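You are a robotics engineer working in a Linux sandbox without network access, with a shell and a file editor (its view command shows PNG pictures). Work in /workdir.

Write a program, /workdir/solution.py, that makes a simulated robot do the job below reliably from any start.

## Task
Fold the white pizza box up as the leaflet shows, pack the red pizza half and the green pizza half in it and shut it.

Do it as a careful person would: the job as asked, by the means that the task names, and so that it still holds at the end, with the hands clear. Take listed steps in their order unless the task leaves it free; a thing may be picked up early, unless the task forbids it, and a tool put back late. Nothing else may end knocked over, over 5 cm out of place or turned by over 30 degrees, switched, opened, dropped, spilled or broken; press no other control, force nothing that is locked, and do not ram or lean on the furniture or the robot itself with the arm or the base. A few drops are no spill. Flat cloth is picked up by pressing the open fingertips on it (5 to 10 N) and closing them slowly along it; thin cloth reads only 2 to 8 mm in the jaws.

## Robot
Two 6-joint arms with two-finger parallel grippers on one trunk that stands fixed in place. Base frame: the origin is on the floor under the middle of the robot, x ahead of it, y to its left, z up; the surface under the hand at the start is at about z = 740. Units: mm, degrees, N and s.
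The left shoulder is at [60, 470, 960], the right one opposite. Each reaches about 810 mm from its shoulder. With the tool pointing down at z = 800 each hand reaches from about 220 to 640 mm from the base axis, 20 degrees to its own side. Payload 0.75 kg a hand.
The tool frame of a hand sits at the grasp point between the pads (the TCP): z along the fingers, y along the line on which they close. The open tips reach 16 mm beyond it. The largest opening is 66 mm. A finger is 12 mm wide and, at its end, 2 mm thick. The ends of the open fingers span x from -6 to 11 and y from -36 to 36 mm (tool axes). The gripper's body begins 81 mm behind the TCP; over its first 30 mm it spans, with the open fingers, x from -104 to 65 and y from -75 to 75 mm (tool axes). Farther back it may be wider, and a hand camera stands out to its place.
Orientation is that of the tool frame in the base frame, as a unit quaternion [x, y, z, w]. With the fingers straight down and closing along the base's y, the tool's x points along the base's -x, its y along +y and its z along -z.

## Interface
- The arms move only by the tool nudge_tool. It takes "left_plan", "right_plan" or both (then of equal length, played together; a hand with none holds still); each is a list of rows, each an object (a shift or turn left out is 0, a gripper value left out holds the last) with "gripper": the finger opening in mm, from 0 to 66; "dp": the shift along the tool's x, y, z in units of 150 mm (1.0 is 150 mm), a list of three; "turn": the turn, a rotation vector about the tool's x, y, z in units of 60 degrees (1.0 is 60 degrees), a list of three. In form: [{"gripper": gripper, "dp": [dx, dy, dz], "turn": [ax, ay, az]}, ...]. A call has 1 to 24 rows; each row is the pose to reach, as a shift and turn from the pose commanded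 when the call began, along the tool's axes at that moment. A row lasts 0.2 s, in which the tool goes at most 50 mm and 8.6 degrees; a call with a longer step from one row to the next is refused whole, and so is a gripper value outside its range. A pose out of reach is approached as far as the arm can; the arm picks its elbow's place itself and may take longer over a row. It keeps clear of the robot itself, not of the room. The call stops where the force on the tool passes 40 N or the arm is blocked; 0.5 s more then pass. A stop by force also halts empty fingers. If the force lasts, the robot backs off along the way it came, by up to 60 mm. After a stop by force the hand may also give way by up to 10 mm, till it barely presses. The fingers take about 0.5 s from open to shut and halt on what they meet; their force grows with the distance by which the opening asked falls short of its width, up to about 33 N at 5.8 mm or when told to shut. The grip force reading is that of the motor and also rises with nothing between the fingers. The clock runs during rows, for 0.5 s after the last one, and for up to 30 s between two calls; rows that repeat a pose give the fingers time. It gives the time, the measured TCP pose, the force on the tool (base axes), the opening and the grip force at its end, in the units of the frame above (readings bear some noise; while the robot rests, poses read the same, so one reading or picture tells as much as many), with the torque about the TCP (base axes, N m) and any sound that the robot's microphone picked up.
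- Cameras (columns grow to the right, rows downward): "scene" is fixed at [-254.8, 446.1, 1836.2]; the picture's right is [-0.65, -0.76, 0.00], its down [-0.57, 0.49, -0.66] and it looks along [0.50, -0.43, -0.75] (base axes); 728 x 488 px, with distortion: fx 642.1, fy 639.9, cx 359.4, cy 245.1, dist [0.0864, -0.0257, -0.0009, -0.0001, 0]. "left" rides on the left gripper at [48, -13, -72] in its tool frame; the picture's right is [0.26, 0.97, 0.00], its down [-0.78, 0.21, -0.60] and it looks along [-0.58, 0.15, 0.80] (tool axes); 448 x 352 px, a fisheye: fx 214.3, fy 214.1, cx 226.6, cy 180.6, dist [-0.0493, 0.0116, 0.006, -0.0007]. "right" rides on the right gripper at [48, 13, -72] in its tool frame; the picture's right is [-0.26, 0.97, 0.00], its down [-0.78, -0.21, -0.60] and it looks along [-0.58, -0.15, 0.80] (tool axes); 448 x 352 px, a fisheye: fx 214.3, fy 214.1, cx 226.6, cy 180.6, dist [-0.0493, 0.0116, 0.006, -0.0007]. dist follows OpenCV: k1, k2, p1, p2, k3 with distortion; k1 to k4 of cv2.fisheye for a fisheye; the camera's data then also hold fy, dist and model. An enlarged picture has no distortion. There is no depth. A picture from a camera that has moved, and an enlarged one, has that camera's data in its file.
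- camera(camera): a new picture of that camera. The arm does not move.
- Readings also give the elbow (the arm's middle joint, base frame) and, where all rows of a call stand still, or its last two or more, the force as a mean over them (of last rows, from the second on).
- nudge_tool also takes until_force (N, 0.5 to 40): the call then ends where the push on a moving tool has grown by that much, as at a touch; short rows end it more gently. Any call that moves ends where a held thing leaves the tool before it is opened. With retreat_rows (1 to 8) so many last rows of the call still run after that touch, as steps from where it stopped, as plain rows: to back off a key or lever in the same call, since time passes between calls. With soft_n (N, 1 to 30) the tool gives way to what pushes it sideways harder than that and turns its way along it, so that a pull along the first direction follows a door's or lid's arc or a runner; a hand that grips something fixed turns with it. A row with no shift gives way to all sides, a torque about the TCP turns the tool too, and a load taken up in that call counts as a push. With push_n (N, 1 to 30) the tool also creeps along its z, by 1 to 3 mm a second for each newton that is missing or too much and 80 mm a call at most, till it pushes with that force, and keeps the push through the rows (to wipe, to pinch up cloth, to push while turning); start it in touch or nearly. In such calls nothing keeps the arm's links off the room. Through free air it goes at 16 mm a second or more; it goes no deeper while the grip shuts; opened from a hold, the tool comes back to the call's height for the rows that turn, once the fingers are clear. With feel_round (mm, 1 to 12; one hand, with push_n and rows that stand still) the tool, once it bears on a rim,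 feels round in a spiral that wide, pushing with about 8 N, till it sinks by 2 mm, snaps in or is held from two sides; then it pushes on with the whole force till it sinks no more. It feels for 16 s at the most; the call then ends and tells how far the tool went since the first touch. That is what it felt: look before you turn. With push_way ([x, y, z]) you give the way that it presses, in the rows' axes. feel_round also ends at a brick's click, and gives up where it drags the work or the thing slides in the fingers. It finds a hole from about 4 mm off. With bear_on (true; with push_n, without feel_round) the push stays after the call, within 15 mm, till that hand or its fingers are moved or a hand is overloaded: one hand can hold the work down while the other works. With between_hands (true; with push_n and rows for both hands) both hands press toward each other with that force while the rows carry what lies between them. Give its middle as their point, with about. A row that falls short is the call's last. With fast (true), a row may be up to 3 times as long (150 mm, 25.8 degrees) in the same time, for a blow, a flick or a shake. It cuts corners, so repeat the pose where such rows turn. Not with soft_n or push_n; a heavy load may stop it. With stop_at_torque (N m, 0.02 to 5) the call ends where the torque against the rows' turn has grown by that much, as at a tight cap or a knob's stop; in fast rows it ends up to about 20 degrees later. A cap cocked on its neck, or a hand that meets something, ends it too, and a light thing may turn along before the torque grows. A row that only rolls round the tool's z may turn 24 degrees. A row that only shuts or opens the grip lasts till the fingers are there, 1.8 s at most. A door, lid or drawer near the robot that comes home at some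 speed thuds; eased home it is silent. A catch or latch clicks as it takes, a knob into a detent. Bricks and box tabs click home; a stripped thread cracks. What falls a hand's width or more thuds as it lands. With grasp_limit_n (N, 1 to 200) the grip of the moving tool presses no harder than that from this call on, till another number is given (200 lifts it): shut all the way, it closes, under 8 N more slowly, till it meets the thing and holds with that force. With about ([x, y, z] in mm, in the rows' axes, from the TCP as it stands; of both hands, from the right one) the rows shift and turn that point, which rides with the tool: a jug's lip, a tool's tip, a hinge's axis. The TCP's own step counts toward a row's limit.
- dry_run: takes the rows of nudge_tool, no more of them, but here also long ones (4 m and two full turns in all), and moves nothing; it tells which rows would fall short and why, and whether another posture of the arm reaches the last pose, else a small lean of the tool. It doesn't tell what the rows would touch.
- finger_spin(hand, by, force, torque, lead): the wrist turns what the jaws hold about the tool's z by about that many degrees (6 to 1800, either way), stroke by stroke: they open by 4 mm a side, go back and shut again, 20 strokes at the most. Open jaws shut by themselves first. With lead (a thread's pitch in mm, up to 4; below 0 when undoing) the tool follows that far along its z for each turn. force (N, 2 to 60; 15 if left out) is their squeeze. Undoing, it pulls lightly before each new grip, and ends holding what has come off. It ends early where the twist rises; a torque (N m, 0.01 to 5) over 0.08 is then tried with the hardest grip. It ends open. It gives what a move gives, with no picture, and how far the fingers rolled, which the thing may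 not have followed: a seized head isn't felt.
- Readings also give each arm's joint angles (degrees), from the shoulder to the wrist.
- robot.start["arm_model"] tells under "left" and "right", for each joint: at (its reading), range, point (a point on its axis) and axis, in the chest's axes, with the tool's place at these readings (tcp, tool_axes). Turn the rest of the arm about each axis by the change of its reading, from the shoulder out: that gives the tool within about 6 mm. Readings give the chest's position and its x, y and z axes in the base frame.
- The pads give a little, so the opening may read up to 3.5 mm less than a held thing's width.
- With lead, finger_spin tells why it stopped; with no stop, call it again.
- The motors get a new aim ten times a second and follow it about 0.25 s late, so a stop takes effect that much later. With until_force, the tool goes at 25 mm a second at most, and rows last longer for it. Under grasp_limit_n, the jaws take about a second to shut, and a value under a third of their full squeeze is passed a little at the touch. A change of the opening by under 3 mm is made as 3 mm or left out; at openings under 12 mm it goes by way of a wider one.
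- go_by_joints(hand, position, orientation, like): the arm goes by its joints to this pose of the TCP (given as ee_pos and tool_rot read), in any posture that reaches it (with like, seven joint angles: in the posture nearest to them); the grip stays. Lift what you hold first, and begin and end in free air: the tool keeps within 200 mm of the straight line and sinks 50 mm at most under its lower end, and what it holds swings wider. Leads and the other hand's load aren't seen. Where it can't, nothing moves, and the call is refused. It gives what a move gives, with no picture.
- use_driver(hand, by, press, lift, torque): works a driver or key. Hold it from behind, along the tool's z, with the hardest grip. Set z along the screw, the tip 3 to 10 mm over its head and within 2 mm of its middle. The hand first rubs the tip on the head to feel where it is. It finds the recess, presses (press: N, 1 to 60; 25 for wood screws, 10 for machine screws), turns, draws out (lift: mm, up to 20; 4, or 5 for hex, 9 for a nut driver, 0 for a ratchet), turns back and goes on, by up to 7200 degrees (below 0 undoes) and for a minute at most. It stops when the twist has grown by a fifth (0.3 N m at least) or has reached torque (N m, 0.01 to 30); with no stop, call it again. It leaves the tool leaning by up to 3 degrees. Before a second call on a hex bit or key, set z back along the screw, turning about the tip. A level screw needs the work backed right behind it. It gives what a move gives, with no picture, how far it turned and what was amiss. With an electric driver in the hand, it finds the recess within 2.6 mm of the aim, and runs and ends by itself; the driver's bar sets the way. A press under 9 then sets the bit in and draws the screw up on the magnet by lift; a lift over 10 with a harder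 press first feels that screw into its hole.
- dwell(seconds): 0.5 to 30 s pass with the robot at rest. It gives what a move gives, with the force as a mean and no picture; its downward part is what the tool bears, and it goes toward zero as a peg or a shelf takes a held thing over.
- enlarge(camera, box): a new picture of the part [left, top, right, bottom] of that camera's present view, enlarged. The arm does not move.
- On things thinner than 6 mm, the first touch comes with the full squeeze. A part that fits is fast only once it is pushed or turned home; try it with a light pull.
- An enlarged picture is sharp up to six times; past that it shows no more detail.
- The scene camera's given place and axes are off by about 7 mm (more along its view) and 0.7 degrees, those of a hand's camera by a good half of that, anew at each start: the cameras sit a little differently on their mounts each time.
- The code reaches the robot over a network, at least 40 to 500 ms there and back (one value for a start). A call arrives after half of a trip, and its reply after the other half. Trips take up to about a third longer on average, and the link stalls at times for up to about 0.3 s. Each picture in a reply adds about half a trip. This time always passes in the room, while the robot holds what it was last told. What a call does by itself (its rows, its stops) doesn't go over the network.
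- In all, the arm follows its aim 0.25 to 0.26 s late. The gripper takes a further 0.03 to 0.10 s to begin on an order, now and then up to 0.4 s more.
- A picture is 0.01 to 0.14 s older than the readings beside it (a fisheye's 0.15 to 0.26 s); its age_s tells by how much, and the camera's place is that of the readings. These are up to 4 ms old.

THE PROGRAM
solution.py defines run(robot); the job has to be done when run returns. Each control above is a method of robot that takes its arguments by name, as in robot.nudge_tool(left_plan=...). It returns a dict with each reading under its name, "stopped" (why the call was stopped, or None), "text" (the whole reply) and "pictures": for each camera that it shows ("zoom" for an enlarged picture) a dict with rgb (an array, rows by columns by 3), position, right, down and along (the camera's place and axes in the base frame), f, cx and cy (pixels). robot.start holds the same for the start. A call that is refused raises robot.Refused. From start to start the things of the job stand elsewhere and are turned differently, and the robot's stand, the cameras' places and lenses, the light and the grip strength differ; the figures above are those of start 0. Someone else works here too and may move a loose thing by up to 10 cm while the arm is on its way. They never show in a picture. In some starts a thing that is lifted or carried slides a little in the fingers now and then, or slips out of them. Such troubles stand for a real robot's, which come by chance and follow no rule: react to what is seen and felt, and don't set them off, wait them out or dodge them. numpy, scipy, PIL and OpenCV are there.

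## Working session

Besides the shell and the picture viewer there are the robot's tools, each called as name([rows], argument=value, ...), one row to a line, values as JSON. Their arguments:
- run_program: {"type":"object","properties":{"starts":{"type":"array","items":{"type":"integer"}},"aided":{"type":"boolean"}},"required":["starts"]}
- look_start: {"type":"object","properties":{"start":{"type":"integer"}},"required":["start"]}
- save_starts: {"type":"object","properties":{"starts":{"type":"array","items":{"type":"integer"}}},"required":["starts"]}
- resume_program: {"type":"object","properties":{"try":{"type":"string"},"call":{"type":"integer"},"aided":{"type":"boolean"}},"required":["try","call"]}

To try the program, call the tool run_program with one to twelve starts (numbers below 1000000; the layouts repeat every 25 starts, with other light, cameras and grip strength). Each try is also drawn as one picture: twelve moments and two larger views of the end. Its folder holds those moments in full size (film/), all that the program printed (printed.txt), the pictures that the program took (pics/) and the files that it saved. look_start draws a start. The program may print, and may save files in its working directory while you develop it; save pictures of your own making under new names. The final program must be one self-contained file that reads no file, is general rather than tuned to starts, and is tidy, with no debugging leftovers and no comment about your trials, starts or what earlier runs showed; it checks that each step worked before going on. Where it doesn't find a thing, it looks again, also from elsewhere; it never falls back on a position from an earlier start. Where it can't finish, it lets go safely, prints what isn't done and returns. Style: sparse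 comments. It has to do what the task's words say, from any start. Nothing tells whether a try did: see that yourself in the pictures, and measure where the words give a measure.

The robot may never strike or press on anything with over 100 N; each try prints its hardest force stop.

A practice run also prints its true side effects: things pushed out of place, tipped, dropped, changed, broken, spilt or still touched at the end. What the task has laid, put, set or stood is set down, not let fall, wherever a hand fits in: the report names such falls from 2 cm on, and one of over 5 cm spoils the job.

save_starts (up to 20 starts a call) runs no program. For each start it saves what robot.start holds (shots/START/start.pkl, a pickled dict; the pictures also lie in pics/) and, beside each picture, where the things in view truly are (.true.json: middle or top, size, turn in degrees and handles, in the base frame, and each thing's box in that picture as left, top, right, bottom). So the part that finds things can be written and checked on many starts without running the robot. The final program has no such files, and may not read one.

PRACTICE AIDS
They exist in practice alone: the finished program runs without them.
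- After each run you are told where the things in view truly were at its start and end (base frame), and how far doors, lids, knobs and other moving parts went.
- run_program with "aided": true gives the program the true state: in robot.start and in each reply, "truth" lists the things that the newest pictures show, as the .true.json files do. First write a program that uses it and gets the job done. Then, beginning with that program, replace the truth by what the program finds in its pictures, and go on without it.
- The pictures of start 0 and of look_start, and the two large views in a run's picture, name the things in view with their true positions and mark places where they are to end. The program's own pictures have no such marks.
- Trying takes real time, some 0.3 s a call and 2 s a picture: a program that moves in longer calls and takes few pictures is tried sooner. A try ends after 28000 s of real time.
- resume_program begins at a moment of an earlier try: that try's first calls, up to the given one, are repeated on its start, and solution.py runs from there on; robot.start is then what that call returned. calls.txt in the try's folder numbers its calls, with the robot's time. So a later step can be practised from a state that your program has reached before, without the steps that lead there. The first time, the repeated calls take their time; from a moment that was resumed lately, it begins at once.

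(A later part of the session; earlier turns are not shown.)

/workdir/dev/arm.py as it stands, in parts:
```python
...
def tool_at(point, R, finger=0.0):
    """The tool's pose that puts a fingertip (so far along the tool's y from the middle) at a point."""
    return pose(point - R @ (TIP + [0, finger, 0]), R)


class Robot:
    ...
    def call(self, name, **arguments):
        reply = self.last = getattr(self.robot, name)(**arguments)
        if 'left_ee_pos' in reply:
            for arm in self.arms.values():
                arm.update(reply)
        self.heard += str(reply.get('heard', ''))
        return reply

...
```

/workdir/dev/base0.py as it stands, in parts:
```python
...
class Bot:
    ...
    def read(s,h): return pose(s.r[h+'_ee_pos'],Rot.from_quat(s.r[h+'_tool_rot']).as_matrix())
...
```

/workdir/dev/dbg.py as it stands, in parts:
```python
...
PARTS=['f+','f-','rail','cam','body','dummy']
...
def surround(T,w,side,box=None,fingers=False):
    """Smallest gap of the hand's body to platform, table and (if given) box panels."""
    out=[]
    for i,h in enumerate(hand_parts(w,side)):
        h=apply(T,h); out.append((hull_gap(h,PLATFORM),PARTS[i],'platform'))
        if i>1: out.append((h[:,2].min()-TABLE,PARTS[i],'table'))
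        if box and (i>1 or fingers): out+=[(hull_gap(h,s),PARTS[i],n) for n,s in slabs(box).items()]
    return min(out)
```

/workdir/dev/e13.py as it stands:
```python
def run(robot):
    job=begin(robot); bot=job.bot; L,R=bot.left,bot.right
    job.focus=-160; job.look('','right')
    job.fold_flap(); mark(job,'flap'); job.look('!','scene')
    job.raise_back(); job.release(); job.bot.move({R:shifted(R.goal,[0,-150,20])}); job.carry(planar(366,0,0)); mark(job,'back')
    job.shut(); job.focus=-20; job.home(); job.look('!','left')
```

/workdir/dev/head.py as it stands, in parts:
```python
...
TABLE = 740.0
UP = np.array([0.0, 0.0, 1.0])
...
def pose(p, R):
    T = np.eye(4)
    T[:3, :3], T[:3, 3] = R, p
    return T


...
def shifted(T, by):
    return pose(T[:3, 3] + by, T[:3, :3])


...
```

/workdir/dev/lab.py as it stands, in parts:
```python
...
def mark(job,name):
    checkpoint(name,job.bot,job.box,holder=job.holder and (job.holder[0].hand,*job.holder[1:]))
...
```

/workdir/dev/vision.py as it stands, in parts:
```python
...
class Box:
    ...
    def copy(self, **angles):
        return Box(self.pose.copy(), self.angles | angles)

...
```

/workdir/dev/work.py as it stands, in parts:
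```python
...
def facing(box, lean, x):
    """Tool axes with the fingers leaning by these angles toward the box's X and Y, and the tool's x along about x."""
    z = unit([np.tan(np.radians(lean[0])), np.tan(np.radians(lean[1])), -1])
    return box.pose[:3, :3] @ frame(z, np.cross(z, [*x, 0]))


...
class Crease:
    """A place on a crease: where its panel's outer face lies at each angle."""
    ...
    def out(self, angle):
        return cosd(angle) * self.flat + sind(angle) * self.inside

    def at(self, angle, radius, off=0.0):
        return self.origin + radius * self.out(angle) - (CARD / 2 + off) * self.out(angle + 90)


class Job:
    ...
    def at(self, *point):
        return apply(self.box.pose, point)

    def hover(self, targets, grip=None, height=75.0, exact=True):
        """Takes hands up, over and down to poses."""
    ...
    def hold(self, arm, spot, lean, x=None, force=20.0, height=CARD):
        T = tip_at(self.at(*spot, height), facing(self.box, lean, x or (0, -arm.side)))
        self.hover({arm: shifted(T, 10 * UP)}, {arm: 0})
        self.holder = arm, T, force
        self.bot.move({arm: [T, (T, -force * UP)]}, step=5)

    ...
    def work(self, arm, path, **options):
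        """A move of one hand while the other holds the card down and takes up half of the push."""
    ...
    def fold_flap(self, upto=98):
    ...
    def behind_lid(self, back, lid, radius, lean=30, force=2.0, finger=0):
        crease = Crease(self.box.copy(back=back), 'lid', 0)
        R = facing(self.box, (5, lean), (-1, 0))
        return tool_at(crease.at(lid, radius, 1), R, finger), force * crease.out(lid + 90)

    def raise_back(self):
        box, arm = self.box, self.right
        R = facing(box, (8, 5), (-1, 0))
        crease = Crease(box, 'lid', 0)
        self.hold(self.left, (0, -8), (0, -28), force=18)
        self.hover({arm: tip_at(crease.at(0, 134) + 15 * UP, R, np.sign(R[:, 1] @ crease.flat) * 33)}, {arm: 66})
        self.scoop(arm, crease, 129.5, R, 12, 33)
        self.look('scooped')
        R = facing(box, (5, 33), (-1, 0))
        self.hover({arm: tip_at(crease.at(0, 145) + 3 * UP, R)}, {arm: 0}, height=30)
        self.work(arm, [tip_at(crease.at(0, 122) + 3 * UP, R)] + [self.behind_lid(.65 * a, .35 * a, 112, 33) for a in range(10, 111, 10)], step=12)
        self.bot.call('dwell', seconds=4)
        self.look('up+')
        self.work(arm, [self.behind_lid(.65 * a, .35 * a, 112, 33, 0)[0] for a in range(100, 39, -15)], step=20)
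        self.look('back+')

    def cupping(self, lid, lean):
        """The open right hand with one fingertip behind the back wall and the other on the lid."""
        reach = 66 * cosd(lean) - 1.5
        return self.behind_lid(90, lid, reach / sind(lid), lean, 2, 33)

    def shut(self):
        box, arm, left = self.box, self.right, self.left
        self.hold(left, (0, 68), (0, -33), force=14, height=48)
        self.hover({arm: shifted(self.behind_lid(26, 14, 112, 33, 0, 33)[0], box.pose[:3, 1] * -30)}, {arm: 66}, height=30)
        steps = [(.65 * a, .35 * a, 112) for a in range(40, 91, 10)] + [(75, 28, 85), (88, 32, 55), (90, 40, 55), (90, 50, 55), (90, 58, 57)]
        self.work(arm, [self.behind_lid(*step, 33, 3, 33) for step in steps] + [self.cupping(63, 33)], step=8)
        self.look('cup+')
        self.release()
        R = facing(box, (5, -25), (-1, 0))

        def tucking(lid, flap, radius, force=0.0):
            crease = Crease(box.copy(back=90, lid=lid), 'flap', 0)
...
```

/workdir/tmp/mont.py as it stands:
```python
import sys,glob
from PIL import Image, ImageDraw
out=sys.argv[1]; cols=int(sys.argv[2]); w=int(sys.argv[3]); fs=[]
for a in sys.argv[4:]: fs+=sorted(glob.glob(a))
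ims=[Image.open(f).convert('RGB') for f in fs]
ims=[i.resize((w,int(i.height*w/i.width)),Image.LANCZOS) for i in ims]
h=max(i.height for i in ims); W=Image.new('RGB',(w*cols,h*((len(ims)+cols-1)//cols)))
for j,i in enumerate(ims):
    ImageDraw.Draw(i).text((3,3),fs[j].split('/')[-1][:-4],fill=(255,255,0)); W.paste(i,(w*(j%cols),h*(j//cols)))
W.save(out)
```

```bash
cd /workdir && cat runs/045_start9/printed.txt | tail -22 && python3 - <<'E'
import re
s=open('dev/work.py').read()
a=s.index('    def raise_back(self):'); b=s.index('    def cupping(')
s=s[:a]+'''    def raise_back(self):
        box, arm = self.box, self.right
        R, forward = facing(box, (5, 33), (-1, 0)), box.pose[:3, 1]

        def under_flap(angle):
            return tool_at(Crease(box.copy(back=.65 * angle, lid=.35 * angle), 'flap', 0).at(58, 9), R, 33)

        self.hold(self.left, (0, -8), (0, -28), force=18)
        self.hover({arm: shifted(under_flap(0), -30 * forward)}, {arm: 66})
        self.work(arm, [shifted(under_flap(0), -4 * forward)] + [(under_flap(a), 7 * forward + UP) for a in range(0, 37, 4)], step=8)
        self.look('lifted+')
        low = tool_at(self.at(0, -262, 4), R, 33)
        self.work(arm, [shifted(under_flap(25), -6 * forward), shifted(under_flap(12), -14 * forward), low])
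        self.look('scooped')
        self.work(arm, [shifted(low, 36 * forward)] + [self.behind_lid(.65 * a, .35 * a, 112, 33, 2, 33) for a in range(10, 111, 10)], step=12)
        self.bot.call('dwell', seconds=4)
        self.look('up+')
        self.work(arm, [self.behind_lid(.65 * a, .35 * a, 112, 33, 0, 33)[0] for a in range(100, 39, -15)], step=20)
        self.look('back+')

'''+s[b:]
open('dev/work.py','w').write(s)
s=open('dev/e13.py').read().replace("job.fold_flap(); mark(job,'flap'); job.look('!','scene')","job.look('!','scene')")
open('dev/e13.py','w').write(s)
E
./mk @046/flap work dbg lab e13 && python3 fake.py
```

```text
short -1.9 [-5.3 -8.  17.7]
over+ | box [0. 0.] 0 flap=172.0 | l [  -1.3 -133.     5.1] F[ 2. -2. 18.] w0 | r [  -1.2 -211.     6.9] F[-5. -7. 17.] w12 
back | box [0. 0.] 0  
! | box [0. 0.] 0 front=89.4 top=90.3 inner=88.8 flap=103.0 sideL=91.6 sideR=90.5 bearL=90.3 bearR=93.2 wingL=102.8 wingR=94.7 
scoop [-1.1  0.8] 24 -14.3 57.5 slip -0.3
scoop [-1.1  0.8] 32 -27.5 77.4 slip 0.7
scooped | box [0. 1.] 0 lid=9.8 
up+ | box [0. 1.] 0 back=66.1 lid=45.3 | l [  0.7 -11.8   4.7] F[-0.  3. 13.] w0 | r [ -2.5 -47.4 149.6] F[ -6. -10.  -1.] w0 
back+ | box [0. 0.] 0 back=31.7 lid=22.7 | l [  0.7 -12.8   4.7] F[-1.  2. 15.] w0 | r [   3.5 -196.6   92.9] F[1. 2. 3.] w0 
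carried | box [ 0.2 -1. ] 0 top=89.4 inner=89.7 back=30.5 lid=22.0 
lid 28+ | box [0. 0.] 0 front=90.2 back=68.7 lid=38.2 | l [ 0.4 64.8 49. ] F[ 2. -0.  8.] w0 | r [ -3.8 -62.2 128.7] F[-5. -8.  1.] w0 
lid 32+ | box [0. 0.] 0 back=82.8 lid=42.1 | l [ 0.4 64.7 49. ] F[ 2. -1.  8.] w0 | r [ -2.8 -43.1  94.7] F[-6. -7.  2.] w0 
lid 40+ | box [0. 0.] 0 back=88.4 | l [ 0.4 64.6 48.9] F[ 4. -1.  9.] w0 | r [ -1.9 -36.   90.1] F[-5. -8.  2.] w0 
lid 50+ | box [0. 0.] 0 front=89.8 back=90.6 lid=49.1 | l [ 0.4 65.  49. ] F[-2.  3. 10.] w0 | r [ -1.8 -27.2  83.9] F[ -5. -10.   2.] w0 
lid 60+ | box [0. 0.] 0 lid=60.6 | l [ 0.3 65.7 48.9] F[-1.  1.  8.] w0 | r [ -1.3 -12.2  79.2] F[-6. -9.  2.] w0 
lid 70+ | box [0. 0.] 0 lid=71.0 | l [ 0.3 65.9 48.9] F[-2.  2. 10.] w0 | r [-0.9 -2.5 70.7] F[ -6. -10.   3.] w0 
lid 76+ | box [0. 0.] 0 lid=78.0 | l [ 0.3 65.9 48.9] F[-1.  3.  9.] w0 | r [-1.2  5.2 63.9] F[-5. -8.  3.] w0 
lid 82+ | box [0. 0.] 0 front=89.9 lid=84.3 | l [ 0.3 65.3 48.8] F[-2.  4. 10.] w0 | r [-1.5  7.2 55.4] F[-6. -7.  3.] w0 
lid 90+ | box [0. 0.] 0 lid=92.2 | l [ 0.4 65.4 48.7] F[ 2.  0. 10.] w0 | r [-1.4  8.2 45.1] F[-5. -7.  5.] w0 
press+ | box [0. 0.] 0 lid=92.9 flap=103.6 bearL=91.9 | l [ 0.6 65.4 48.7] F[ 4. -1. 10.] w0 | r [-1.2  9.3 43.6] F[ 2.  3. 13.] w0 
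free+ | box [0. 0.] 0 back=83.1 lid=67.2 flap=102.8 bearL=89.9 bearR=89.2 | l [ 0.4 65.6 48.7] F[-0.  2.  9.] w0 | r [-1.7  9.2 95.9] F[-0. -1. -5.] w0 
! | box [0. 0.] 0 front=89.4 top=89.4 inner=89.7 back=52.3 lid=54.2 flap=102.8 sideR=90.5 bearL=89.8 bearR=88.5 wingL=102.7 wingR=94.7 
046_start9 [['345', '669.7', 's', 'dwell']]
mark back
mark ready
```

resume_program(try="046_start9", call=345, aided=true)

```text
start 9: the program ran to its end; ended at 819 s after 69 calls; force stops 4, the hardest at 50 N; side effects: none; picture: runs/047_start9/film.png
truly, at the start (base frame, mm): white pizza box middle [383.0, 38.0, 741.0], turned 174.0 degrees; red pizza half middle [574.0, 71.0, 756.0], turned 92.0 degrees; white pizza box inside top [383.0, 36.0, 743.0], turned 174.0 degrees; green pizza half middle [576.0, -19.0, 756.0], turned -88.0 degrees; white pizza box lid middle [364.0, -139.0, 741.0], turned to 0.0 degrees (shut 90.0, open 0.0); white pizza box lid flap middle [355.0, -221.0, 741.0], turned to 0.0 degrees (shut 90.0, open 0.0); white pizza box left lid wing middle [452.0, -152.0, 741.0], turned to 0.0 degrees (shut 90.0, open 0.0); white pizza box right front ear middle [295.0, 142.0, 741.0], turned to -0.0 degrees (shut 90.0, open 0.0); white pizza box right lid wing middle [275.0, -132.0, 741.0], turned to 0.0 degrees (shut 90.0, open 0.0); white pizza box back wall middle [373.0, -53.0, 741.0], turned to -0.0 degrees (shut 90.0, open 0.0); white pizza box front wall middle [393.0, 129.0, 741.0], turned to -0.0 degrees (shut 90.0, open 0.0); white pizza box wall top middle [396.0, 155.0, 741.0], turned to -0.0 degrees (shut 90.0, open 0.0); white pizza box right side middle [284.0, 49.0, 741.0], turned to -0.0 degrees (shut 90.0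, open 0.0); white pizza box inner wall middle [399.0, 180.0, 741.0], turned to 0.0 degrees (shut 90.0, open 0.0); white pizza box left back ear middle [471.0, -63.0, 741.0], turned to 0.0 degrees (shut 90.0, open 0.0); white pizza box right back ear middle [275.0, -42.0, 741.0], turned to 0.0 degrees (shut 90.0, open 0.0)
truly, at the end (base frame, mm): white pizza box middle [361.0, 2.0, 742.0], turned 180.0 degrees; red pizza half middle [574.0, 71.0, 756.0], turned 92.0 degrees; white pizza box inside top [361.0, 1.0, 743.0], turned 180.0 degrees; green pizza half middle [576.0, -19.0, 756.0], turned -88.0 degrees; white pizza box wall top middle [361.0, 68.0, 787.0], turned to 89.4 degrees (shut 90.0, open 0.0); white pizza box front wall middle [361.0, 72.0, 764.0], turned to 89.4 degrees (shut 90.0, open 0.0); white pizza box lid middle [360.0, -176.0, 742.0], turned to 0.1 degrees (shut 90.0, open 0.0); white pizza box inner wall middle [361.0, 65.0, 764.0], turned to 89.7 degrees (shut 90.0, open 0.0); white pizza box right lid wing middle [289.0, -178.0, 758.0], turned to 94.7 degrees (shut 90.0, open 0.0); white pizza box left lid wing middle [428.0, -179.0, 758.0], turned to 102.8 degrees (shut 90.0, open 0.0); white pizza box lid flap middle [359.0, -250.0, 756.0], turned to 55.3 degrees (shut 90.0, open 0.0); white pizza box back wall middle [360.0, -89.0, 742.0], turned to -0.1 degrees (shut 90.0, open 0.0); white pizza box right back ear middle [309.0, -62.0, 764.0], turned to 93.2 degrees (shut 90.0, open 0.0); white pizza box left back ear middle [411.0, -63.0, 763.0], turned to 90.3 degrees (shut 90.0, open 0.0); white pizza box right side middle [284.0, 3.0, 764.0], turned to 90.5 degrees (shut 90.0, open 0.0); white pizza box left side middle [437.0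, 2.0, 764.0], turned to 91.6 degrees (shut 90.0, open 0.0)
truly, parts that move: white pizza box lid turns from 90 (shut) to 0 (open) degrees: 0 at the start, -0.1 to 1.3 on the way, 0.1 at the end; white pizza box lid flap turns from 90 (shut) to 0 (open) degrees: 0 at the start, 0 to 96.7 on the way, 55.3 at the end; white pizza box left lid wing turns from 90 (shut) to 0 (open) degrees: 0 at the start, 0 to 102.9 on the way, 102.8 at the end; white pizza box right front ear turns from 90 (shut) to 0 (open) degrees: -0 at the start, -0 to 89.6 on the way, 89.6 at the end; white pizza box right lid wing turns from 90 (shut) to 0 (open) degrees: 0 at the start, 0 to 94.8 on the way, 94.7 at the end; white pizza box back wall turns from 90 (shut) to 0 (open) degrees: -0 at the start, -0.5 to -0 on the way, -0.1 at the end; white pizza box front wall turns from 90 (shut) to 0 (open) degrees: -0 at the start, -0 to 90.1 on the way, 89.4 at the end; white pizza box wall top turns from 90 (shut) to 0 (open) degrees: -0 at the start, -0 to 90.5 on the way, 89.4 at the end
right hand): the force on the tool passed its limit at 50 N (the readings are from after the stop); the commanded pose is now the measured one
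stopped: stopped in row 4 (right hand): the force on the tool passed its limit at 45 N (the readings are from after the stop); the commanded pose is now the measured one
lifted+ | box [0. 0.] 0  | l [  0.9 -11.4   5.1] F[-1.  1. -0.] w0 | r [   7.5 -300.8   19.1] F[1. 0. 1.] w66 
stopped: stopped in row 9 (right hand): the force on the tool passed its limit at 50 N (the readings are from after the stop); the commanded pose is now the measured one
scooped | box [0. 1.] 0  
stopped: stopped in row 4 (right hand): the force on the tool passed its limit at 45 N (the readings are from after the stop); the commanded pose is now the measured one
up+ | box [0. 0.] 0  | l [ -0.2 -11.8   4.6] F[-1.  2.  3.] w0 | r [  13.3 -281.9   19.9] F[-1. -1.  1.] w66 
back+ | box [0. 0.] 0  | l [ -0.1 -11.5   4.7] F[-0. -0. 13.] w0 | r [   6.1 -223.7   81.1] F[1. 1. 3.] w66 
carried | box [1.2 0. ] 0 top=89.4 inner=89.7 
cup+ | box [ 0. -1.] 0  | l [-0.5 63.6 49.5] F[ 2. -2. 11.] w0 | r [ -0.4 -45.3  57. ] F[-5. -7.  2.] w66 
ready+ | box [0. 0.] 0  | l [ 0.1 97.7 60.3] F[ 6. -6. -4.] w0 | r [ -0.3 -44.2  57. ] F[-5. -7.  3.] w66 
flap 65+ | box [0. 0.] 0  | l [-1.3 76.  76.7] F[-5.  6.  2.] w0 | r [ -0.3 -44.2  57. ] F[-5. -6.  1.] w66 
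flap 80+ | box [0. 0.] 0  | l [-2.8 67.1 70.5] F[-5.  6.  1.] w0 | r [ -0.3 -44.2  57. ] F[-5. -6.  2.] w66 
flap 95+ | box [0. 0.] 0  | l [-2.2 56.6 66.2] F[-5.  5.  2.] w0 | r [ -0.3 -44.2  57. ] F[-5. -7.  3.] w66 
flap 105+ | box [0. 0.] 0  | l [-3.8 50.7 63.5] F[-6.  5.  1.] w0 | r [ -0.3 -44.2  57. ] F[-5. -6.  2.] w66 
lid 68+ | box [0. 0.] 0  | l [-1.5 52.3 56.1] F[ 0. -3.  4.] w0 | r [ -1.2 -44.3  52.5] F[-6. -6.  3.] w66 
lid 72+ | box [0. 0.] 0  | l [-2.  53.1 52.5] F[-0. -1.  3.] w0 | r [  0.1 -44.9  48.5] F[-5. -7.  2.] w66 
lid 76+ | box [0. 0.] 0  | l [-2.7 53.3 50.4] F[-1.  0.  2.] w0 | r [ -0.5 -44.6  44.7] F[-6. -7.  2.] w66 
lid 80+ | box [0. 0.] 0  | l [-2.4 53.8 49.1] F[-3.  3.  2.] w0 | r [ -1.4 -44.3  42. ] F[-6. -7.  2.] w66 
press+ | box [0. 0.] 0  | l [ 0.6 88.1 55.4] F[ 2. -5. -4.] w0 | r [ -4.9 -49.2  19.9] F[1. 1. 3.] w66 
free+ | box [0. 0.] 0  | l [ 0.6 88.1 55.4] F[ 4. -4. -3.] w0 | r [  1.4 -61.1  94.4] F[ 5.  5. -4.] w66 
later | box [0. 0.] 0  
! | box [0. 0.] 0 front=89.4 top=89.4 inner=89.7 flap=55.3 sideL=91.6 sideR=90.5 bearL=90.3 bearR=93.2 wingL=102.8 wingR=94.7
```

```bash
cd /workdir && python3 - <<'E'
s=open('dev/work.py').read()
a=s.index('    def raise_back(self):'); b=s.index('    def cupping(')
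t=s[a:b].replace('R, 33)','R, -33)').replace('2, 33)','2, -33)').replace('0, 33)[0]','0, -33)[0]')
s=s[:a]+t+s[b:]
open('dev/work.py','w').write(s)
s=open('dev/dbg.py').read()
s=s.replace("        if i>1: out.append((h[:,2].min()-TABLE,PARTS[i],'table'))","        if i>1 or h[:,2].min()<TABLE-3: out.append((h[:,2].min()-TABLE,PARTS[i],'table'))")
open('dev/dbg.py','w').write(s)
E
./mk @046/flap work dbg lab e13 && python3 fake.py
```

```text
046_start9 [['345', '669.7', 's', 'dwell']]
mark back
mark ready
```

resume_program(try="046_start9", call=345, aided=true)

```text
start 9: the program crashed; ended at 790 s after 61 calls; force stops 0; side effects: pizza box flap is still touched; picture: runs/048_start9/film.png
truly, at the start (base frame, mm): white pizza box middle [383.0, 38.0, 741.0], turned 174.0 degrees; red pizza half middle [574.0, 71.0, 756.0], turned 92.0 degrees; white pizza box inside top [383.0, 36.0, 743.0], turned 174.0 degrees; green pizza half middle [576.0, -19.0, 756.0], turned -88.0 degrees; white pizza box lid middle [364.0, -139.0, 741.0], turned to 0.0 degrees (shut 90.0, open 0.0); white pizza box lid flap middle [355.0, -221.0, 741.0], turned to 0.0 degrees (shut 90.0, open 0.0); white pizza box left lid wing middle [452.0, -152.0, 741.0], turned to 0.0 degrees (shut 90.0, open 0.0); white pizza box right front ear middle [295.0, 142.0, 741.0], turned to -0.0 degrees (shut 90.0, open 0.0); white pizza box right lid wing middle [275.0, -132.0, 741.0], turned to 0.0 degrees (shut 90.0, open 0.0); white pizza box back wall middle [373.0, -53.0, 741.0], turned to -0.0 degrees (shut 90.0, open 0.0); white pizza box front wall middle [393.0, 129.0, 741.0], turned to -0.0 degrees (shut 90.0, open 0.0); white pizza box wall top middle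 [396.0, 155.0, 741.0], turned to -0.0 degrees (shut 90.0, open 0.0); white pizza box right side middle [284.0, 49.0, 741.0], turned to -0.0 degrees (shut 90.0, open 0.0); white pizza box inner wall middle [399.0, 180.0, 741.0], turned to 0.0 degrees (shut 90.0, open 0.0); white pizza box left back ear middle [471.0, -63.0, 741.0], turned to 0.0 degrees (shut 90.0, open 0.0); white pizza box right back ear middle [275.0, -42.0, 741.0], turned to 0.0 degrees (shut 90.0, open 0.0)
truly, at the end (base frame, mm): white pizza box middle [415.0, 235.0, 742.0], turned 167.0 degrees; red pizza half middle [574.0, 71.0, 756.0], turned 92.0 degrees; white pizza box inside top [415.0, 234.0, 743.0], turned 167.0 degrees; green pizza half middle [576.0, -19.0, 756.0], turned -88.0 degrees; white pizza box lid middle [381.0, 82.0, 806.0], turned to 2.8 degrees (shut 90.0, open 0.0); white pizza box lid flap middle [370.0, 33.0, 862.0], turned to 56.5 degrees (shut 90.0, open 0.0); white pizza box back wall middle [396.0, 150.0, 754.0], turned to 34.4 degrees (shut 90.0, open 0.0); white pizza box right back ear middle [351.0, 184.0, 764.0], turned to 92.6 degrees (shut 90.0, open 0.0); white pizza box left lid wing middle [449.0, 75.0, 821.0], turned to 102.7 degrees (shut 90.0, open 0.0); white pizza box left back ear middle [450.0, 160.0, 763.0], turned to 89.8 degrees (shut 90.0, open 0.0); white pizza box right lid wing middle [314.0, 105.0, 821.0], turned to 94.7 degrees (shut 90.0, open 0.0); white pizza box right side middle [341.0, 252.0, 764.0], turned to 90.5 degrees (shut 90.0, open 0.0); white pizza box left side middle [489.0, 219.0, 764.0], turned to 91.6 degrees (shut 90.0, open 0.0); white pizza box wall top middle [429.0, 300.0, 787.0], turned to 90.1 degrees (shut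 90.0, open 0.0); white pizza box inner wall middle [429.0, 296.0, 764.0], turned to 89.0 degrees (shut 90.0, open 0.0); white pizza box front wall middle [430.0, 303.0, 764.0], turned to 89.4 degrees (shut 90.0, open 0.0)
truly, parts that move: white pizza box lid turns from 90 (shut) to 0 (open) degrees: 0 at the start, 0 to 16.5 on the way, 2.8 at the end; white pizza box lid flap turns from 90 (shut) to 0 (open) degrees: 0 at the start, 0 to 59.4 on the way, 56.5 at the end; white pizza box left lid wing turns from 90 (shut) to 0 (open) degrees: 0 at the start, 0 to 102.9 on the way, 102.7 at the end; white pizza box right front ear turns from 90 (shut) to 0 (open) degrees: -0 at the start, -0 to -0 on the way, -0 at the end; white pizza box right lid wing turns from 90 (shut) to 0 (open) degrees: 0 at the start, 0 to 94.7 on the way, 94.7 at the end; white pizza box back wall turns from 90 (shut) to 0 (open) degrees: -0 at the start, -0 to 90.5 on the way, 34.4 at the end; white pizza box front wall turns from 90 (shut) to 0 (open) degrees: -0 at the start, -0 to 90.1 on the way, 89.4 at the end; white pizza box wall top turns from 90 (shut) to 0 (open) degrees: -0 at the start, -0 to 90.3 on the way, 90.1 at the end
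flap=55.4 sideL=91.6 sideR=90.5 bearL=90.3 bearR=93.2 wingL=102.9 wingR=94.7 
lifted+ | box [0. 0.] 0 back=23.5 lid=16.5 flap=59.4 | l [ -0.5 -10.1   4.6] F[-3.  6. 14.] w0 | r [  -3.1 -181.1  125.4] F[-0. -2. -5.] w66 
scooped | box [0. 0.] 0 back=5.6 lid=2.6 flap=55.4 
up+ | box [1. 0.] 0 back=90.5 lid=12.1 | l [ -0.2 -10.4   4.6] F[-5.  5. 21.] w0 | r [ -2.7 -20.2 166.5] F[ -7. -12.   0.] w66 
back+ | box [0. 0.] 0 back=44.0 lid=3.7 | l [ -1.1 -10.4   4.5] F[-5.  6. 24.] w0 | r [   1.1 -169.5  109.9] F[1. 1. 3.] w66 
carried | box [  5.2 -32. ] 3 back=37.7 lid=1.9 flap=51.5 
cup+ | box [ 24.9 130.9] -8 back=39.0 lid=3.2 flap=55.9 | l [-4.1 71.7 37.6] F[-0.  1.  2.] w0 | r [ -2.6 -43.5  57.6] F[-6. -7.  2.] w66 
ready+ | box [0. 0.] -0  | l [-0.1 97.9 60.3] F[ 2. -2. -3.] w0 | r [  -3.1 -176.4   57.5] F[-4. -7.  3.] w66 
flap 65+ | box [0. 0.] -0  | l [-1.  75.4 76.5] F[-1.  1. -5.] w0 | r [  -3.1 -176.4   57.5] F[-4. -7.  2.] w66 
flap 80+ | box [0. 0.] -0  | l [-1.6 66.8 69.8] F[-6.  3.  1.] w0 | r [  -3.1 -176.4   57.5] F[-4. -6.  2.] w66 
flap 95+ | box [0. 0.] -0  | l [-1.9 57.  65.6] F[-6.  5.  2.] w0 | r [  -3.1 -176.4   57.5] F[-5. -6.  3.] w66 
flap 105+ | box [0. 0.] -0  | l [-2.7 49.7 62.7] F[-5.  3.  2.] w0 | r [  -3.1 -176.4   57.5] F[-5. -6.  2.] w66 
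lid 68+ | box [ 20.4 134.3] -8 back=34.4 flap=56.5 | l [-0.8 52.3 56.1] F[-0. -2.  3.] w0 | r [ -2.4 -45.2  51.8] F[ -6. -10.   1.] w66 
Traceback (most recent call last):
  File "solution.py", line 1172, in run
    job.shut(); job.focus=-20; job.home(); job.look('!','left')
    ~~~~~~~~^^
  File "solution.py", line 1062, in shut
    self.bot.move({left: tucking(lid, 104, radius, 4), arm: self.cupping(lid, 33 - (lid - 63) / 3)}, step=3)
    ~~~~~~~~~~~~~^^^^^^^^^^^^^^^^^^^^^^^^^^^^^^^^^^^^^^^^^^^^^^^^^^^^^^^^^^^^^^^^^^^^^^^^^^^^^^^^^^^^^^^^^^^
  File "solution.py", line 1131, in checked_move
    return _move(self,paths,grip,**k)
  File "solution.py", line 343, in move
    aims = {arm: self.aims(arm, poses[arm], pushes[arm]) for arm in paths}
                 ~~~~~~~~~^^^^^^^^^^^^^^^^^^^^^^^^^^^^^^
  File "solution.py", line 322, in aims
    raise Failed(f'the {arm.hand} hand does not reach {target[:3, 3].round()}')
<run_path>.Failed: the right hand does not reach [405. 144. 806.]
```

```bash
cd /workdir && ls runs/048_start9/film | head -20 && python3 tmp/mont.py tmp/m.png 3 600 'runs/048_start9/film/*' && cat runs/048_start9/calls.txt | sed -n 345,375p
```

```text
00_669s.png
01_669s.png
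02_670s.png
03_670s.png
04_706s.png
05_706s.png
06_745s.png
07_745s.png
08_785s.png
09_785s.png
10_790s.png
11_790s.png
345 669.7 s dwell
346 669.8 s camera
347 670.0 s camera
348 670.8 s nudge_tool
349 676.4 s nudge_tool
350 679.0 s nudge_tool
351 680.1 s nudge_tool
352 680.9 s nudge_tool
353 681.7 s nudge_tool
354 682.6 s nudge_tool
355 685.0 s nudge_tool
356 685.8 s nudge_tool
357 690.8 s nudge_tool
358 691.9 s nudge_tool
359 692.7 s nudge_tool
360 698.2 s nudge_tool
361 700.0 s nudge_tool
362 705.8 s nudge_tool
363 708.6 s nudge_tool
364 713.2 s dwell
365 715.9 s nudge_tool
366 718.1 s nudge_tool
367 720.0 s nudge_tool
368 721.0 s nudge_tool
369 725.6 s nudge_tool
370 726.5 s nudge_tool
371 727.3 s nudge_tool
372 728.2 s nudge_tool
373 729.0 s nudge_tool
374 730.1 s nudge_tool
375 730.9 s nudge_tool
```

View /workdir/tmp/m.png

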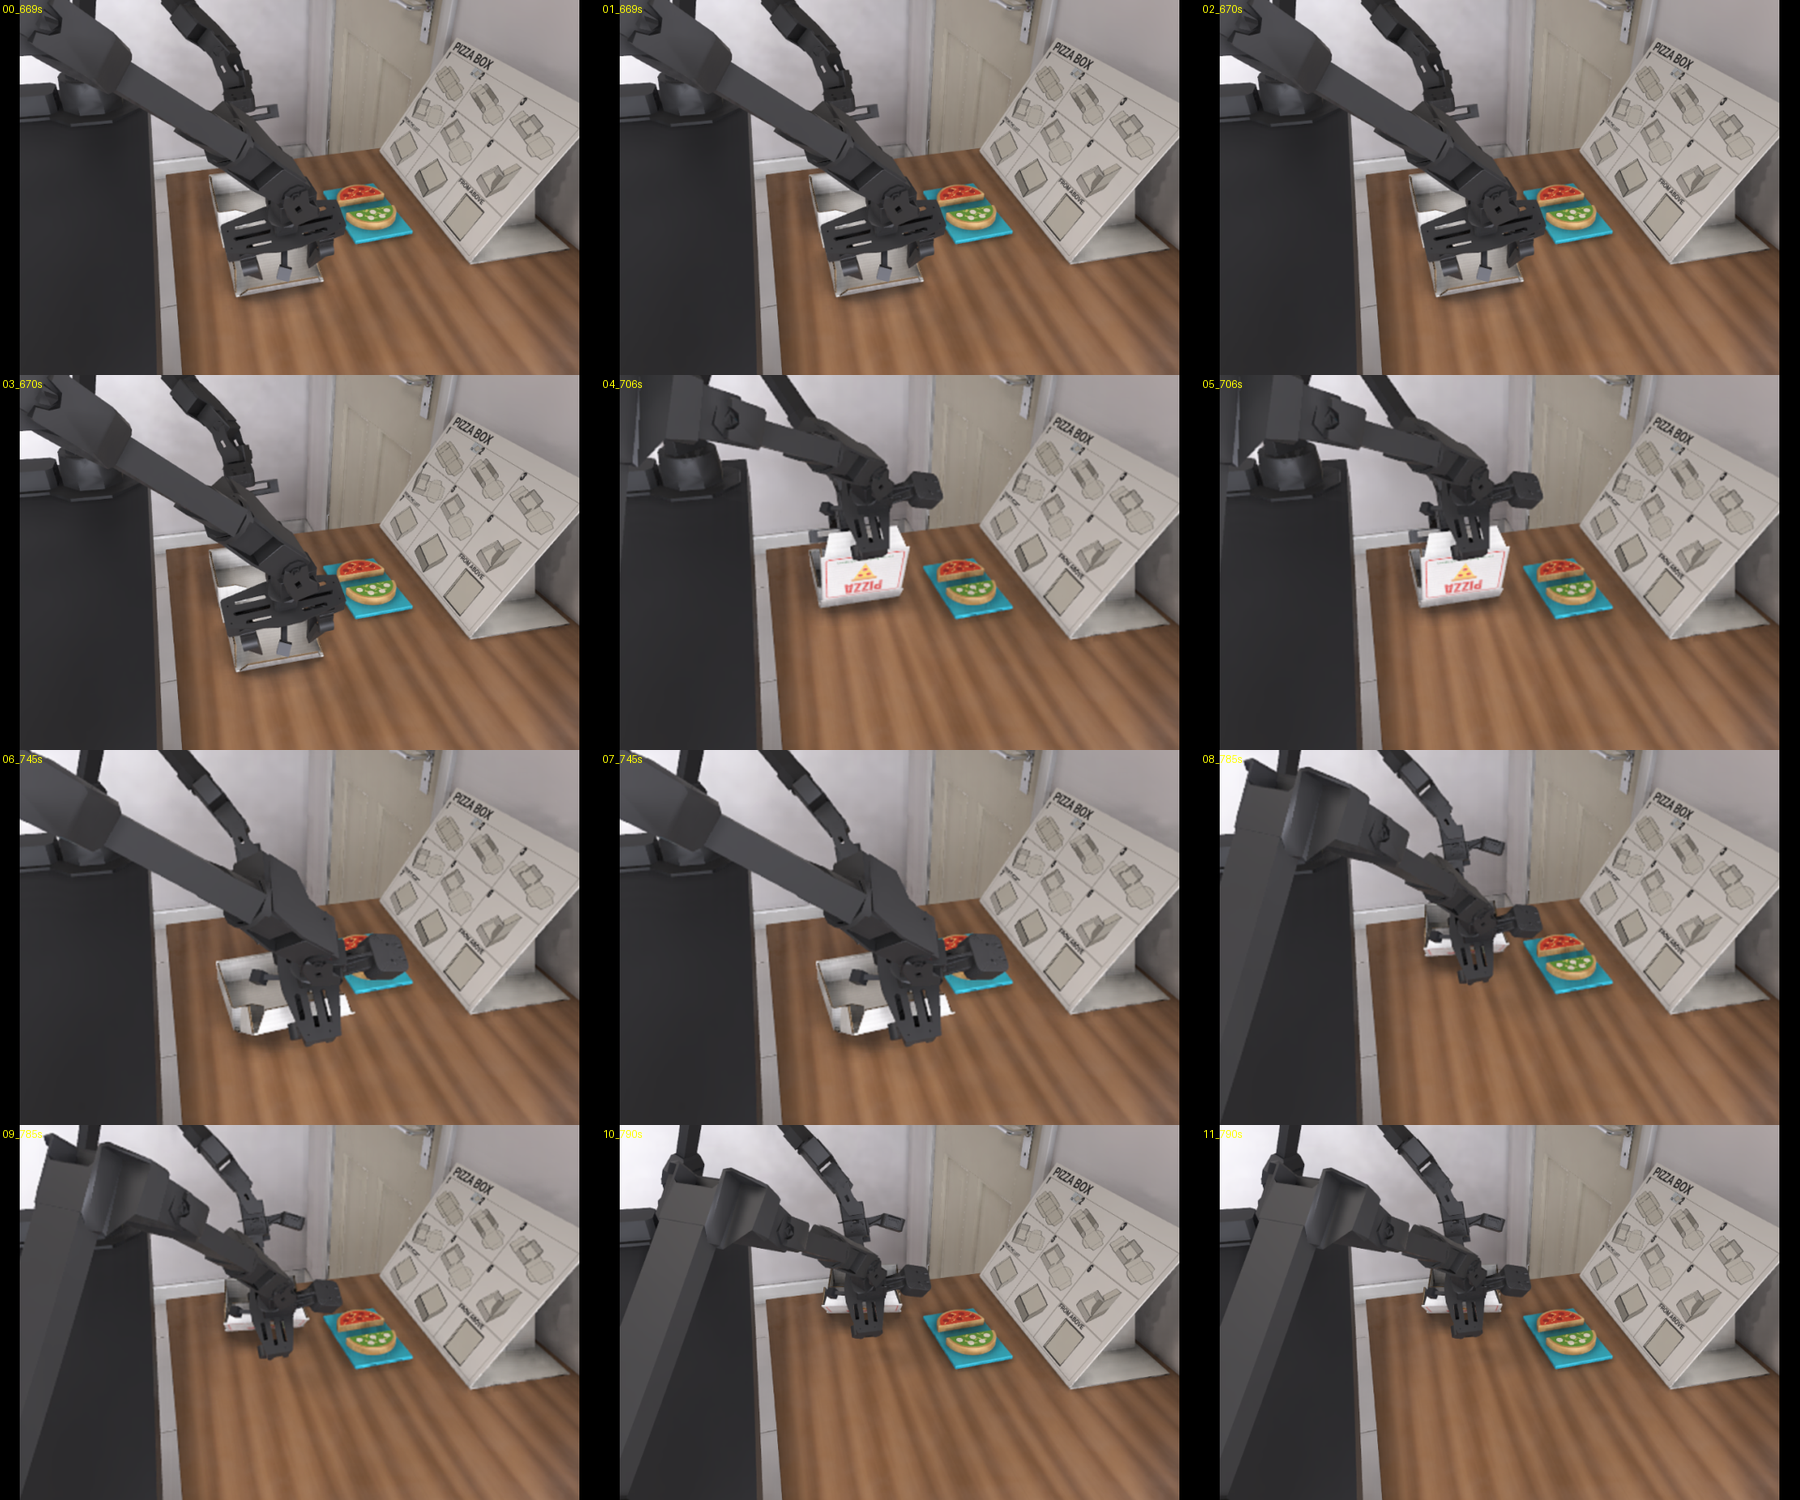

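```bash
cd /workdir && python3 - <<'E'
s=open('dev/work.py').read()
s=s.replace("""for a in range(100, 39, -15)], step=20)
        self.look('back+')""","""for a in range(100, 39, -15)], step=20)
        self.work(arm, [shifted(arm.goal, -80 * R[:, 2] - 5 * forward)])
        self.look('back+')""")
s=s.replace("self.hover({arm: shifted(self.behind_lid(26, 14, 112, 33, 0, 33)[0], box.pose[:3, 1] * -30)}, {arm: 66}, height=30)",
"self.hover({arm: shifted(self.behind_lid(26, 14, 112, 33, 0, 33)[0], box.pose[:3, 1] * -50)}, {arm: 66}, height=30)")
open('dev/work.py','w').write(s)
s=open('dev/e13.py').read().replace("shifted(R.goal,[0,-150,20])","shifted(R.goal,[0,-170,0])")
open('dev/e13.py','w').write(s)
E
./mk @046/flap work dbg lab e13 && python3 fake.py
```

```text
046_start9 [['345', '669.7', 's', 'dwell']]
mark back
mark ready
```

resume_program(try="046_start9", call=345, aided=true)

```text
start 9: the program ran to its end; ended at 833 s after 73 calls; force stops 0; side effects: none; picture: runs/049_start9/film.png
truly, at the start (base frame, mm): white pizza box middle [383.0, 38.0, 741.0], turned 174.0 degrees; red pizza half middle [574.0, 71.0, 756.0], turned 92.0 degrees; white pizza box inside top [383.0, 36.0, 743.0], turned 174.0 degrees; green pizza half middle [576.0, -19.0, 756.0], turned -88.0 degrees; white pizza box lid middle [364.0, -139.0, 741.0], turned to 0.0 degrees (shut 90.0, open 0.0); white pizza box lid flap middle [355.0, -221.0, 741.0], turned to 0.0 degrees (shut 90.0, open 0.0); white pizza box left lid wing middle [452.0, -152.0, 741.0], turned to 0.0 degrees (shut 90.0, open 0.0); white pizza box right front ear middle [295.0, 142.0, 741.0], turned to -0.0 degrees (shut 90.0, open 0.0); white pizza box right lid wing middle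 [275.0, -132.0, 741.0], turned to 0.0 degrees (shut 90.0, open 0.0); white pizza box back wall middle [373.0, -53.0, 741.0], turned to -0.0 degrees (shut 90.0, open 0.0); white pizza box front wall middle [393.0, 129.0, 741.0], turned to -0.0 degrees (shut 90.0, open 0.0); white pizza box wall top middle [396.0, 155.0, 741.0], turned to -0.0 degrees (shut 90.0, open 0.0); white pizza box right side middle [284.0, 49.0, 741.0], turned to -0.0 degrees (shut 90.0, open 0.0); white pizza box inner wall middle [399.0, 180.0, 741.0], turned to 0.0 degrees (shut 90.0, open 0.0); white pizza box left back ear middle [471.0, -63.0, 741.0], turned to 0.0 degrees (shut 90.0, open 0.0); white pizza box right back ear middle [275.0, -42.0, 741.0], turned to 0.0 degrees (shut 90.0, open 0.0)
truly, at the end (base frame, mm): red pizza half middle [574.0, 71.0, 756.0], turned 92.0 degrees; green pizza half middle [576.0, -19.0, 756.0], turned -88.0 degrees; white pizza box wall top middle [368.0, 85.0, 787.0], turned to 89.4 degrees (shut 90.0, open 0.0); white pizza box front wall middle [368.0, 88.0, 764.0], turned to 89.4 degrees (shut 90.0, open 0.0); white pizza box inner wall middle [368.0, 81.0, 764.0], turned to 89.7 degrees (shut 90.0, open 0.0); white pizza box back wall middle [373.0, -51.0, 764.0], turned to 87.5 degrees (shut 90.0, open 0.0); white pizza box lid middle [371.0, 12.0, 783.0], turned to 95.5 degrees (shut 90.0, open 0.0); white pizza box right side middle [294.0, 16.0, 764.0], turned to 90.5 degrees (shut 90.0, open 0.0); white pizza box right lid wing middle [300.0, 11.0, 766.0], turned to 94.7 degrees (shut 90.0, open 0.0); white pizza box left side middle [446.0, 22.0, 764.0], turned to 91.6 degrees (shut 90.0, open 0.0); toy serving board middle [575.0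, 26.0, 744.0], turned -88.0 degrees; pizza box leaflet middle [792.0, 44.0, 873.0], turned -92.0 degrees
truly, parts that move: white pizza box lid turns from 90 (shut) to 0 (open) degrees: 0 at the start, -0.1 to 95.5 on the way, 95.5 at the end; white pizza box lid flap turns from 90 (shut) to 0 (open) degrees: 0 at the start, 0 to 107.6 on the way, 84.1 at the end; white pizza box left lid wing turns from 90 (shut) to 0 (open) degrees: 0 at the start, 0 to 102.9 on the way, 102.7 at the end; white pizza box right front ear turns from 90 (shut) to 0 (open) degrees: -0 at the start, -0 to 89.6 on the way, 89.6 at the end; white pizza box right lid wing turns from 90 (shut) to 0 (open) degrees: 0 at the start, 0 to 94.7 on the way, 94.7 at the end; white pizza box back wall turns from 90 (shut) to 0 (open) degrees: -0 at the start, -0 to 90.7 on the way, 87.5 at the end; white pizza box front wall turns from 90 (shut) to 0 (open) degrees: -0 at the start, -0 to 90.5 on the way, 89.4 at the end; white pizza box wall top turns from 90 (shut) to 0 (open) degrees: -0 at the start, -0 to 90.4 on the way, 89.4 at the end
 | box [0. 0.] 0  
! | box [0. 0.] 0 front=89.4 top=90.3 inner=88.8 flap=55.4 sideL=91.6 sideR=90.5 bearL=90.3 bearR=93.2 wingL=102.9 wingR=94.7 
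lifted+ | box [0. 0.] 0 back=24.4 lid=14.0 flap=64.9 | l [ -0.5 -11.8   4.8] F[-2.  5. 12.] w0 | r [  -3.2 -181.9  126.2] F[ 1. -3. -6.] w66 
scooped | box [0. 0.] 0 back=6.2 flap=55.4 
up+ | box [0. 0.] 0 back=90.6 lid=10.6 | l [ -0.4 -11.9   4.8] F[-3.  4. 17.] w0 | r [ -1.6 -21.7 168.4] F[ -7. -13.  -1.] w66 
back+ | box [0. 0.] 0 back=44.0 | l [ -0.5 -11.9   4.8] F[ 2. -1. 17.] w0 | r [  -3.6 -219.2  176.6] F[ 7.  6. -1.] w66 
carried | box [1.2 0. ] 0 top=89.4 inner=89.7 back=41.5 
cup+ | box [0. 0.] 0 back=90.7 lid=60.2 flap=54.6 bearL=91.2 | l [ 0.7 65.5 48.8] F[ 4. -2. 12.] w0 | r [  0.2 -46.4  57.8] F[ -7. -10.   5.] w66 
ready+ | box [1. 3.] 0 lid=59.0 flap=44.3 | l [ 0.2 98.3 59.4] F[ 6. -6. -3.] w0 | r [  1.1 -44.2  58.5] F[-3. -8.  4.] w66 
flap 65+ | box [0. 0.] 0  | l [-0.9 78.2 74.8] F[-1.  3. -5.] w0 | r [  0.2 -46.9  58.6] F[-5. -7.  5.] w66 
flap 80+ | box [0. 0.] -0 flap=61.2 bearL=90.5 | l [-0.3 74.5 65.6] F[-6. 12.  1.] w0 | r [  0.5 -46.9  58.8] F[-5. -7.  6.] w66 
flap 95+ | box [1. 0.] 0 flap=79.4 | l [ 1.  67.6 59.5] F[-6. 11.  0.] w0 | r [  1.  -46.6  59. ] F[-4. -6.  6.] w66 
flap 105+ | box [0. 0.] 0 flap=92.3 | l [ 0.5 61.1 57.5] F[-6. 12. -1.] w0 | r [ -0.  -46.6  59.1] F[-4. -8.  8.] w66 
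lid 68+ | box [2. 4.] 1 lid=59.5 flap=100.0 | l [ 1.3 60.5 52.7] F[2. 1. 1.] w0 | r [  1.9 -43.3  58.8] F[ -8. -10.   9.] w66 
lid 72+ | box [3.1 4.9] 1 lid=61.7 flap=103.6 | l [ 1.8 60.3 47.4] F[2. 2. 1.] w0 | r [  3.4 -41.7  57.6] F[ -7. -12.   9.] w66 
lid 76+ | box [2.1 1.9] -0 lid=70.1 flap=105.6 | l [-0.4 58.3 45.4] F[ 6. -5. -6.] w0 | r [  2.2 -41.4  50.9] F[-7. -9.  7.] w66 
lid 80+ | box [2.  0.9] -0 lid=74.1 flap=107.6 | l [-0.4 57.  45.1] F[ 3. -2. -2.] w0 | r [  2.5 -41.2  47.5] F[-6. -9.  7.] w66 
press+ | box [-1.  0.] -0 back=88.0 lid=94.9 flap=84.7 bearL=89.5 bearR=90.1 | l [-3.  88.7 55.8] F[ 5. -6. -4.] w0 | r [ -1.2 -42.5  31.5] F[-4. -7. 12.] w66 
free+ | box [0. 1.] -0 flap=84.1 | l [-2.  88.7 55.8] F[ 6. -6. -4.] w0 | r [  2.2 -61.   95.3] F[ 6.  7. -4.] w66 
later | box [0. 0.] -0  
! | box [0. 0.] -0 front=89.4 top=89.4 inner=89.7 back=87.5 lid=95.5 flap=84.1 sideL=91.6 sideR=90.5 bearL=89.5 bearR=90.1 wingL=102.7 wingR=94.7
```

```bash
cd /workdir && cp dev/work.py dev/work_049.py; ls shots | tr '\n' ' '; ls shots/9 shots/9/pics; python3 tmp/mont.py tmp/m.png 5 380 $(for i in $(seq 0 24); do ls shots/$i/pics/*scene.png; done)
```

```text
0 1 10 11 12 13 14 15 16 17 18 19 2 20 21 22 23 24 3 4 5 6 7 8 9 shots/9:
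pics
start.pkl

shots/9/pics:
000_left.json
000_left.png
000_left.true.json
000_right.json
000_right.png
000_right.true.json
000_scene.json
000_scene.png
000_scene.true.json
```

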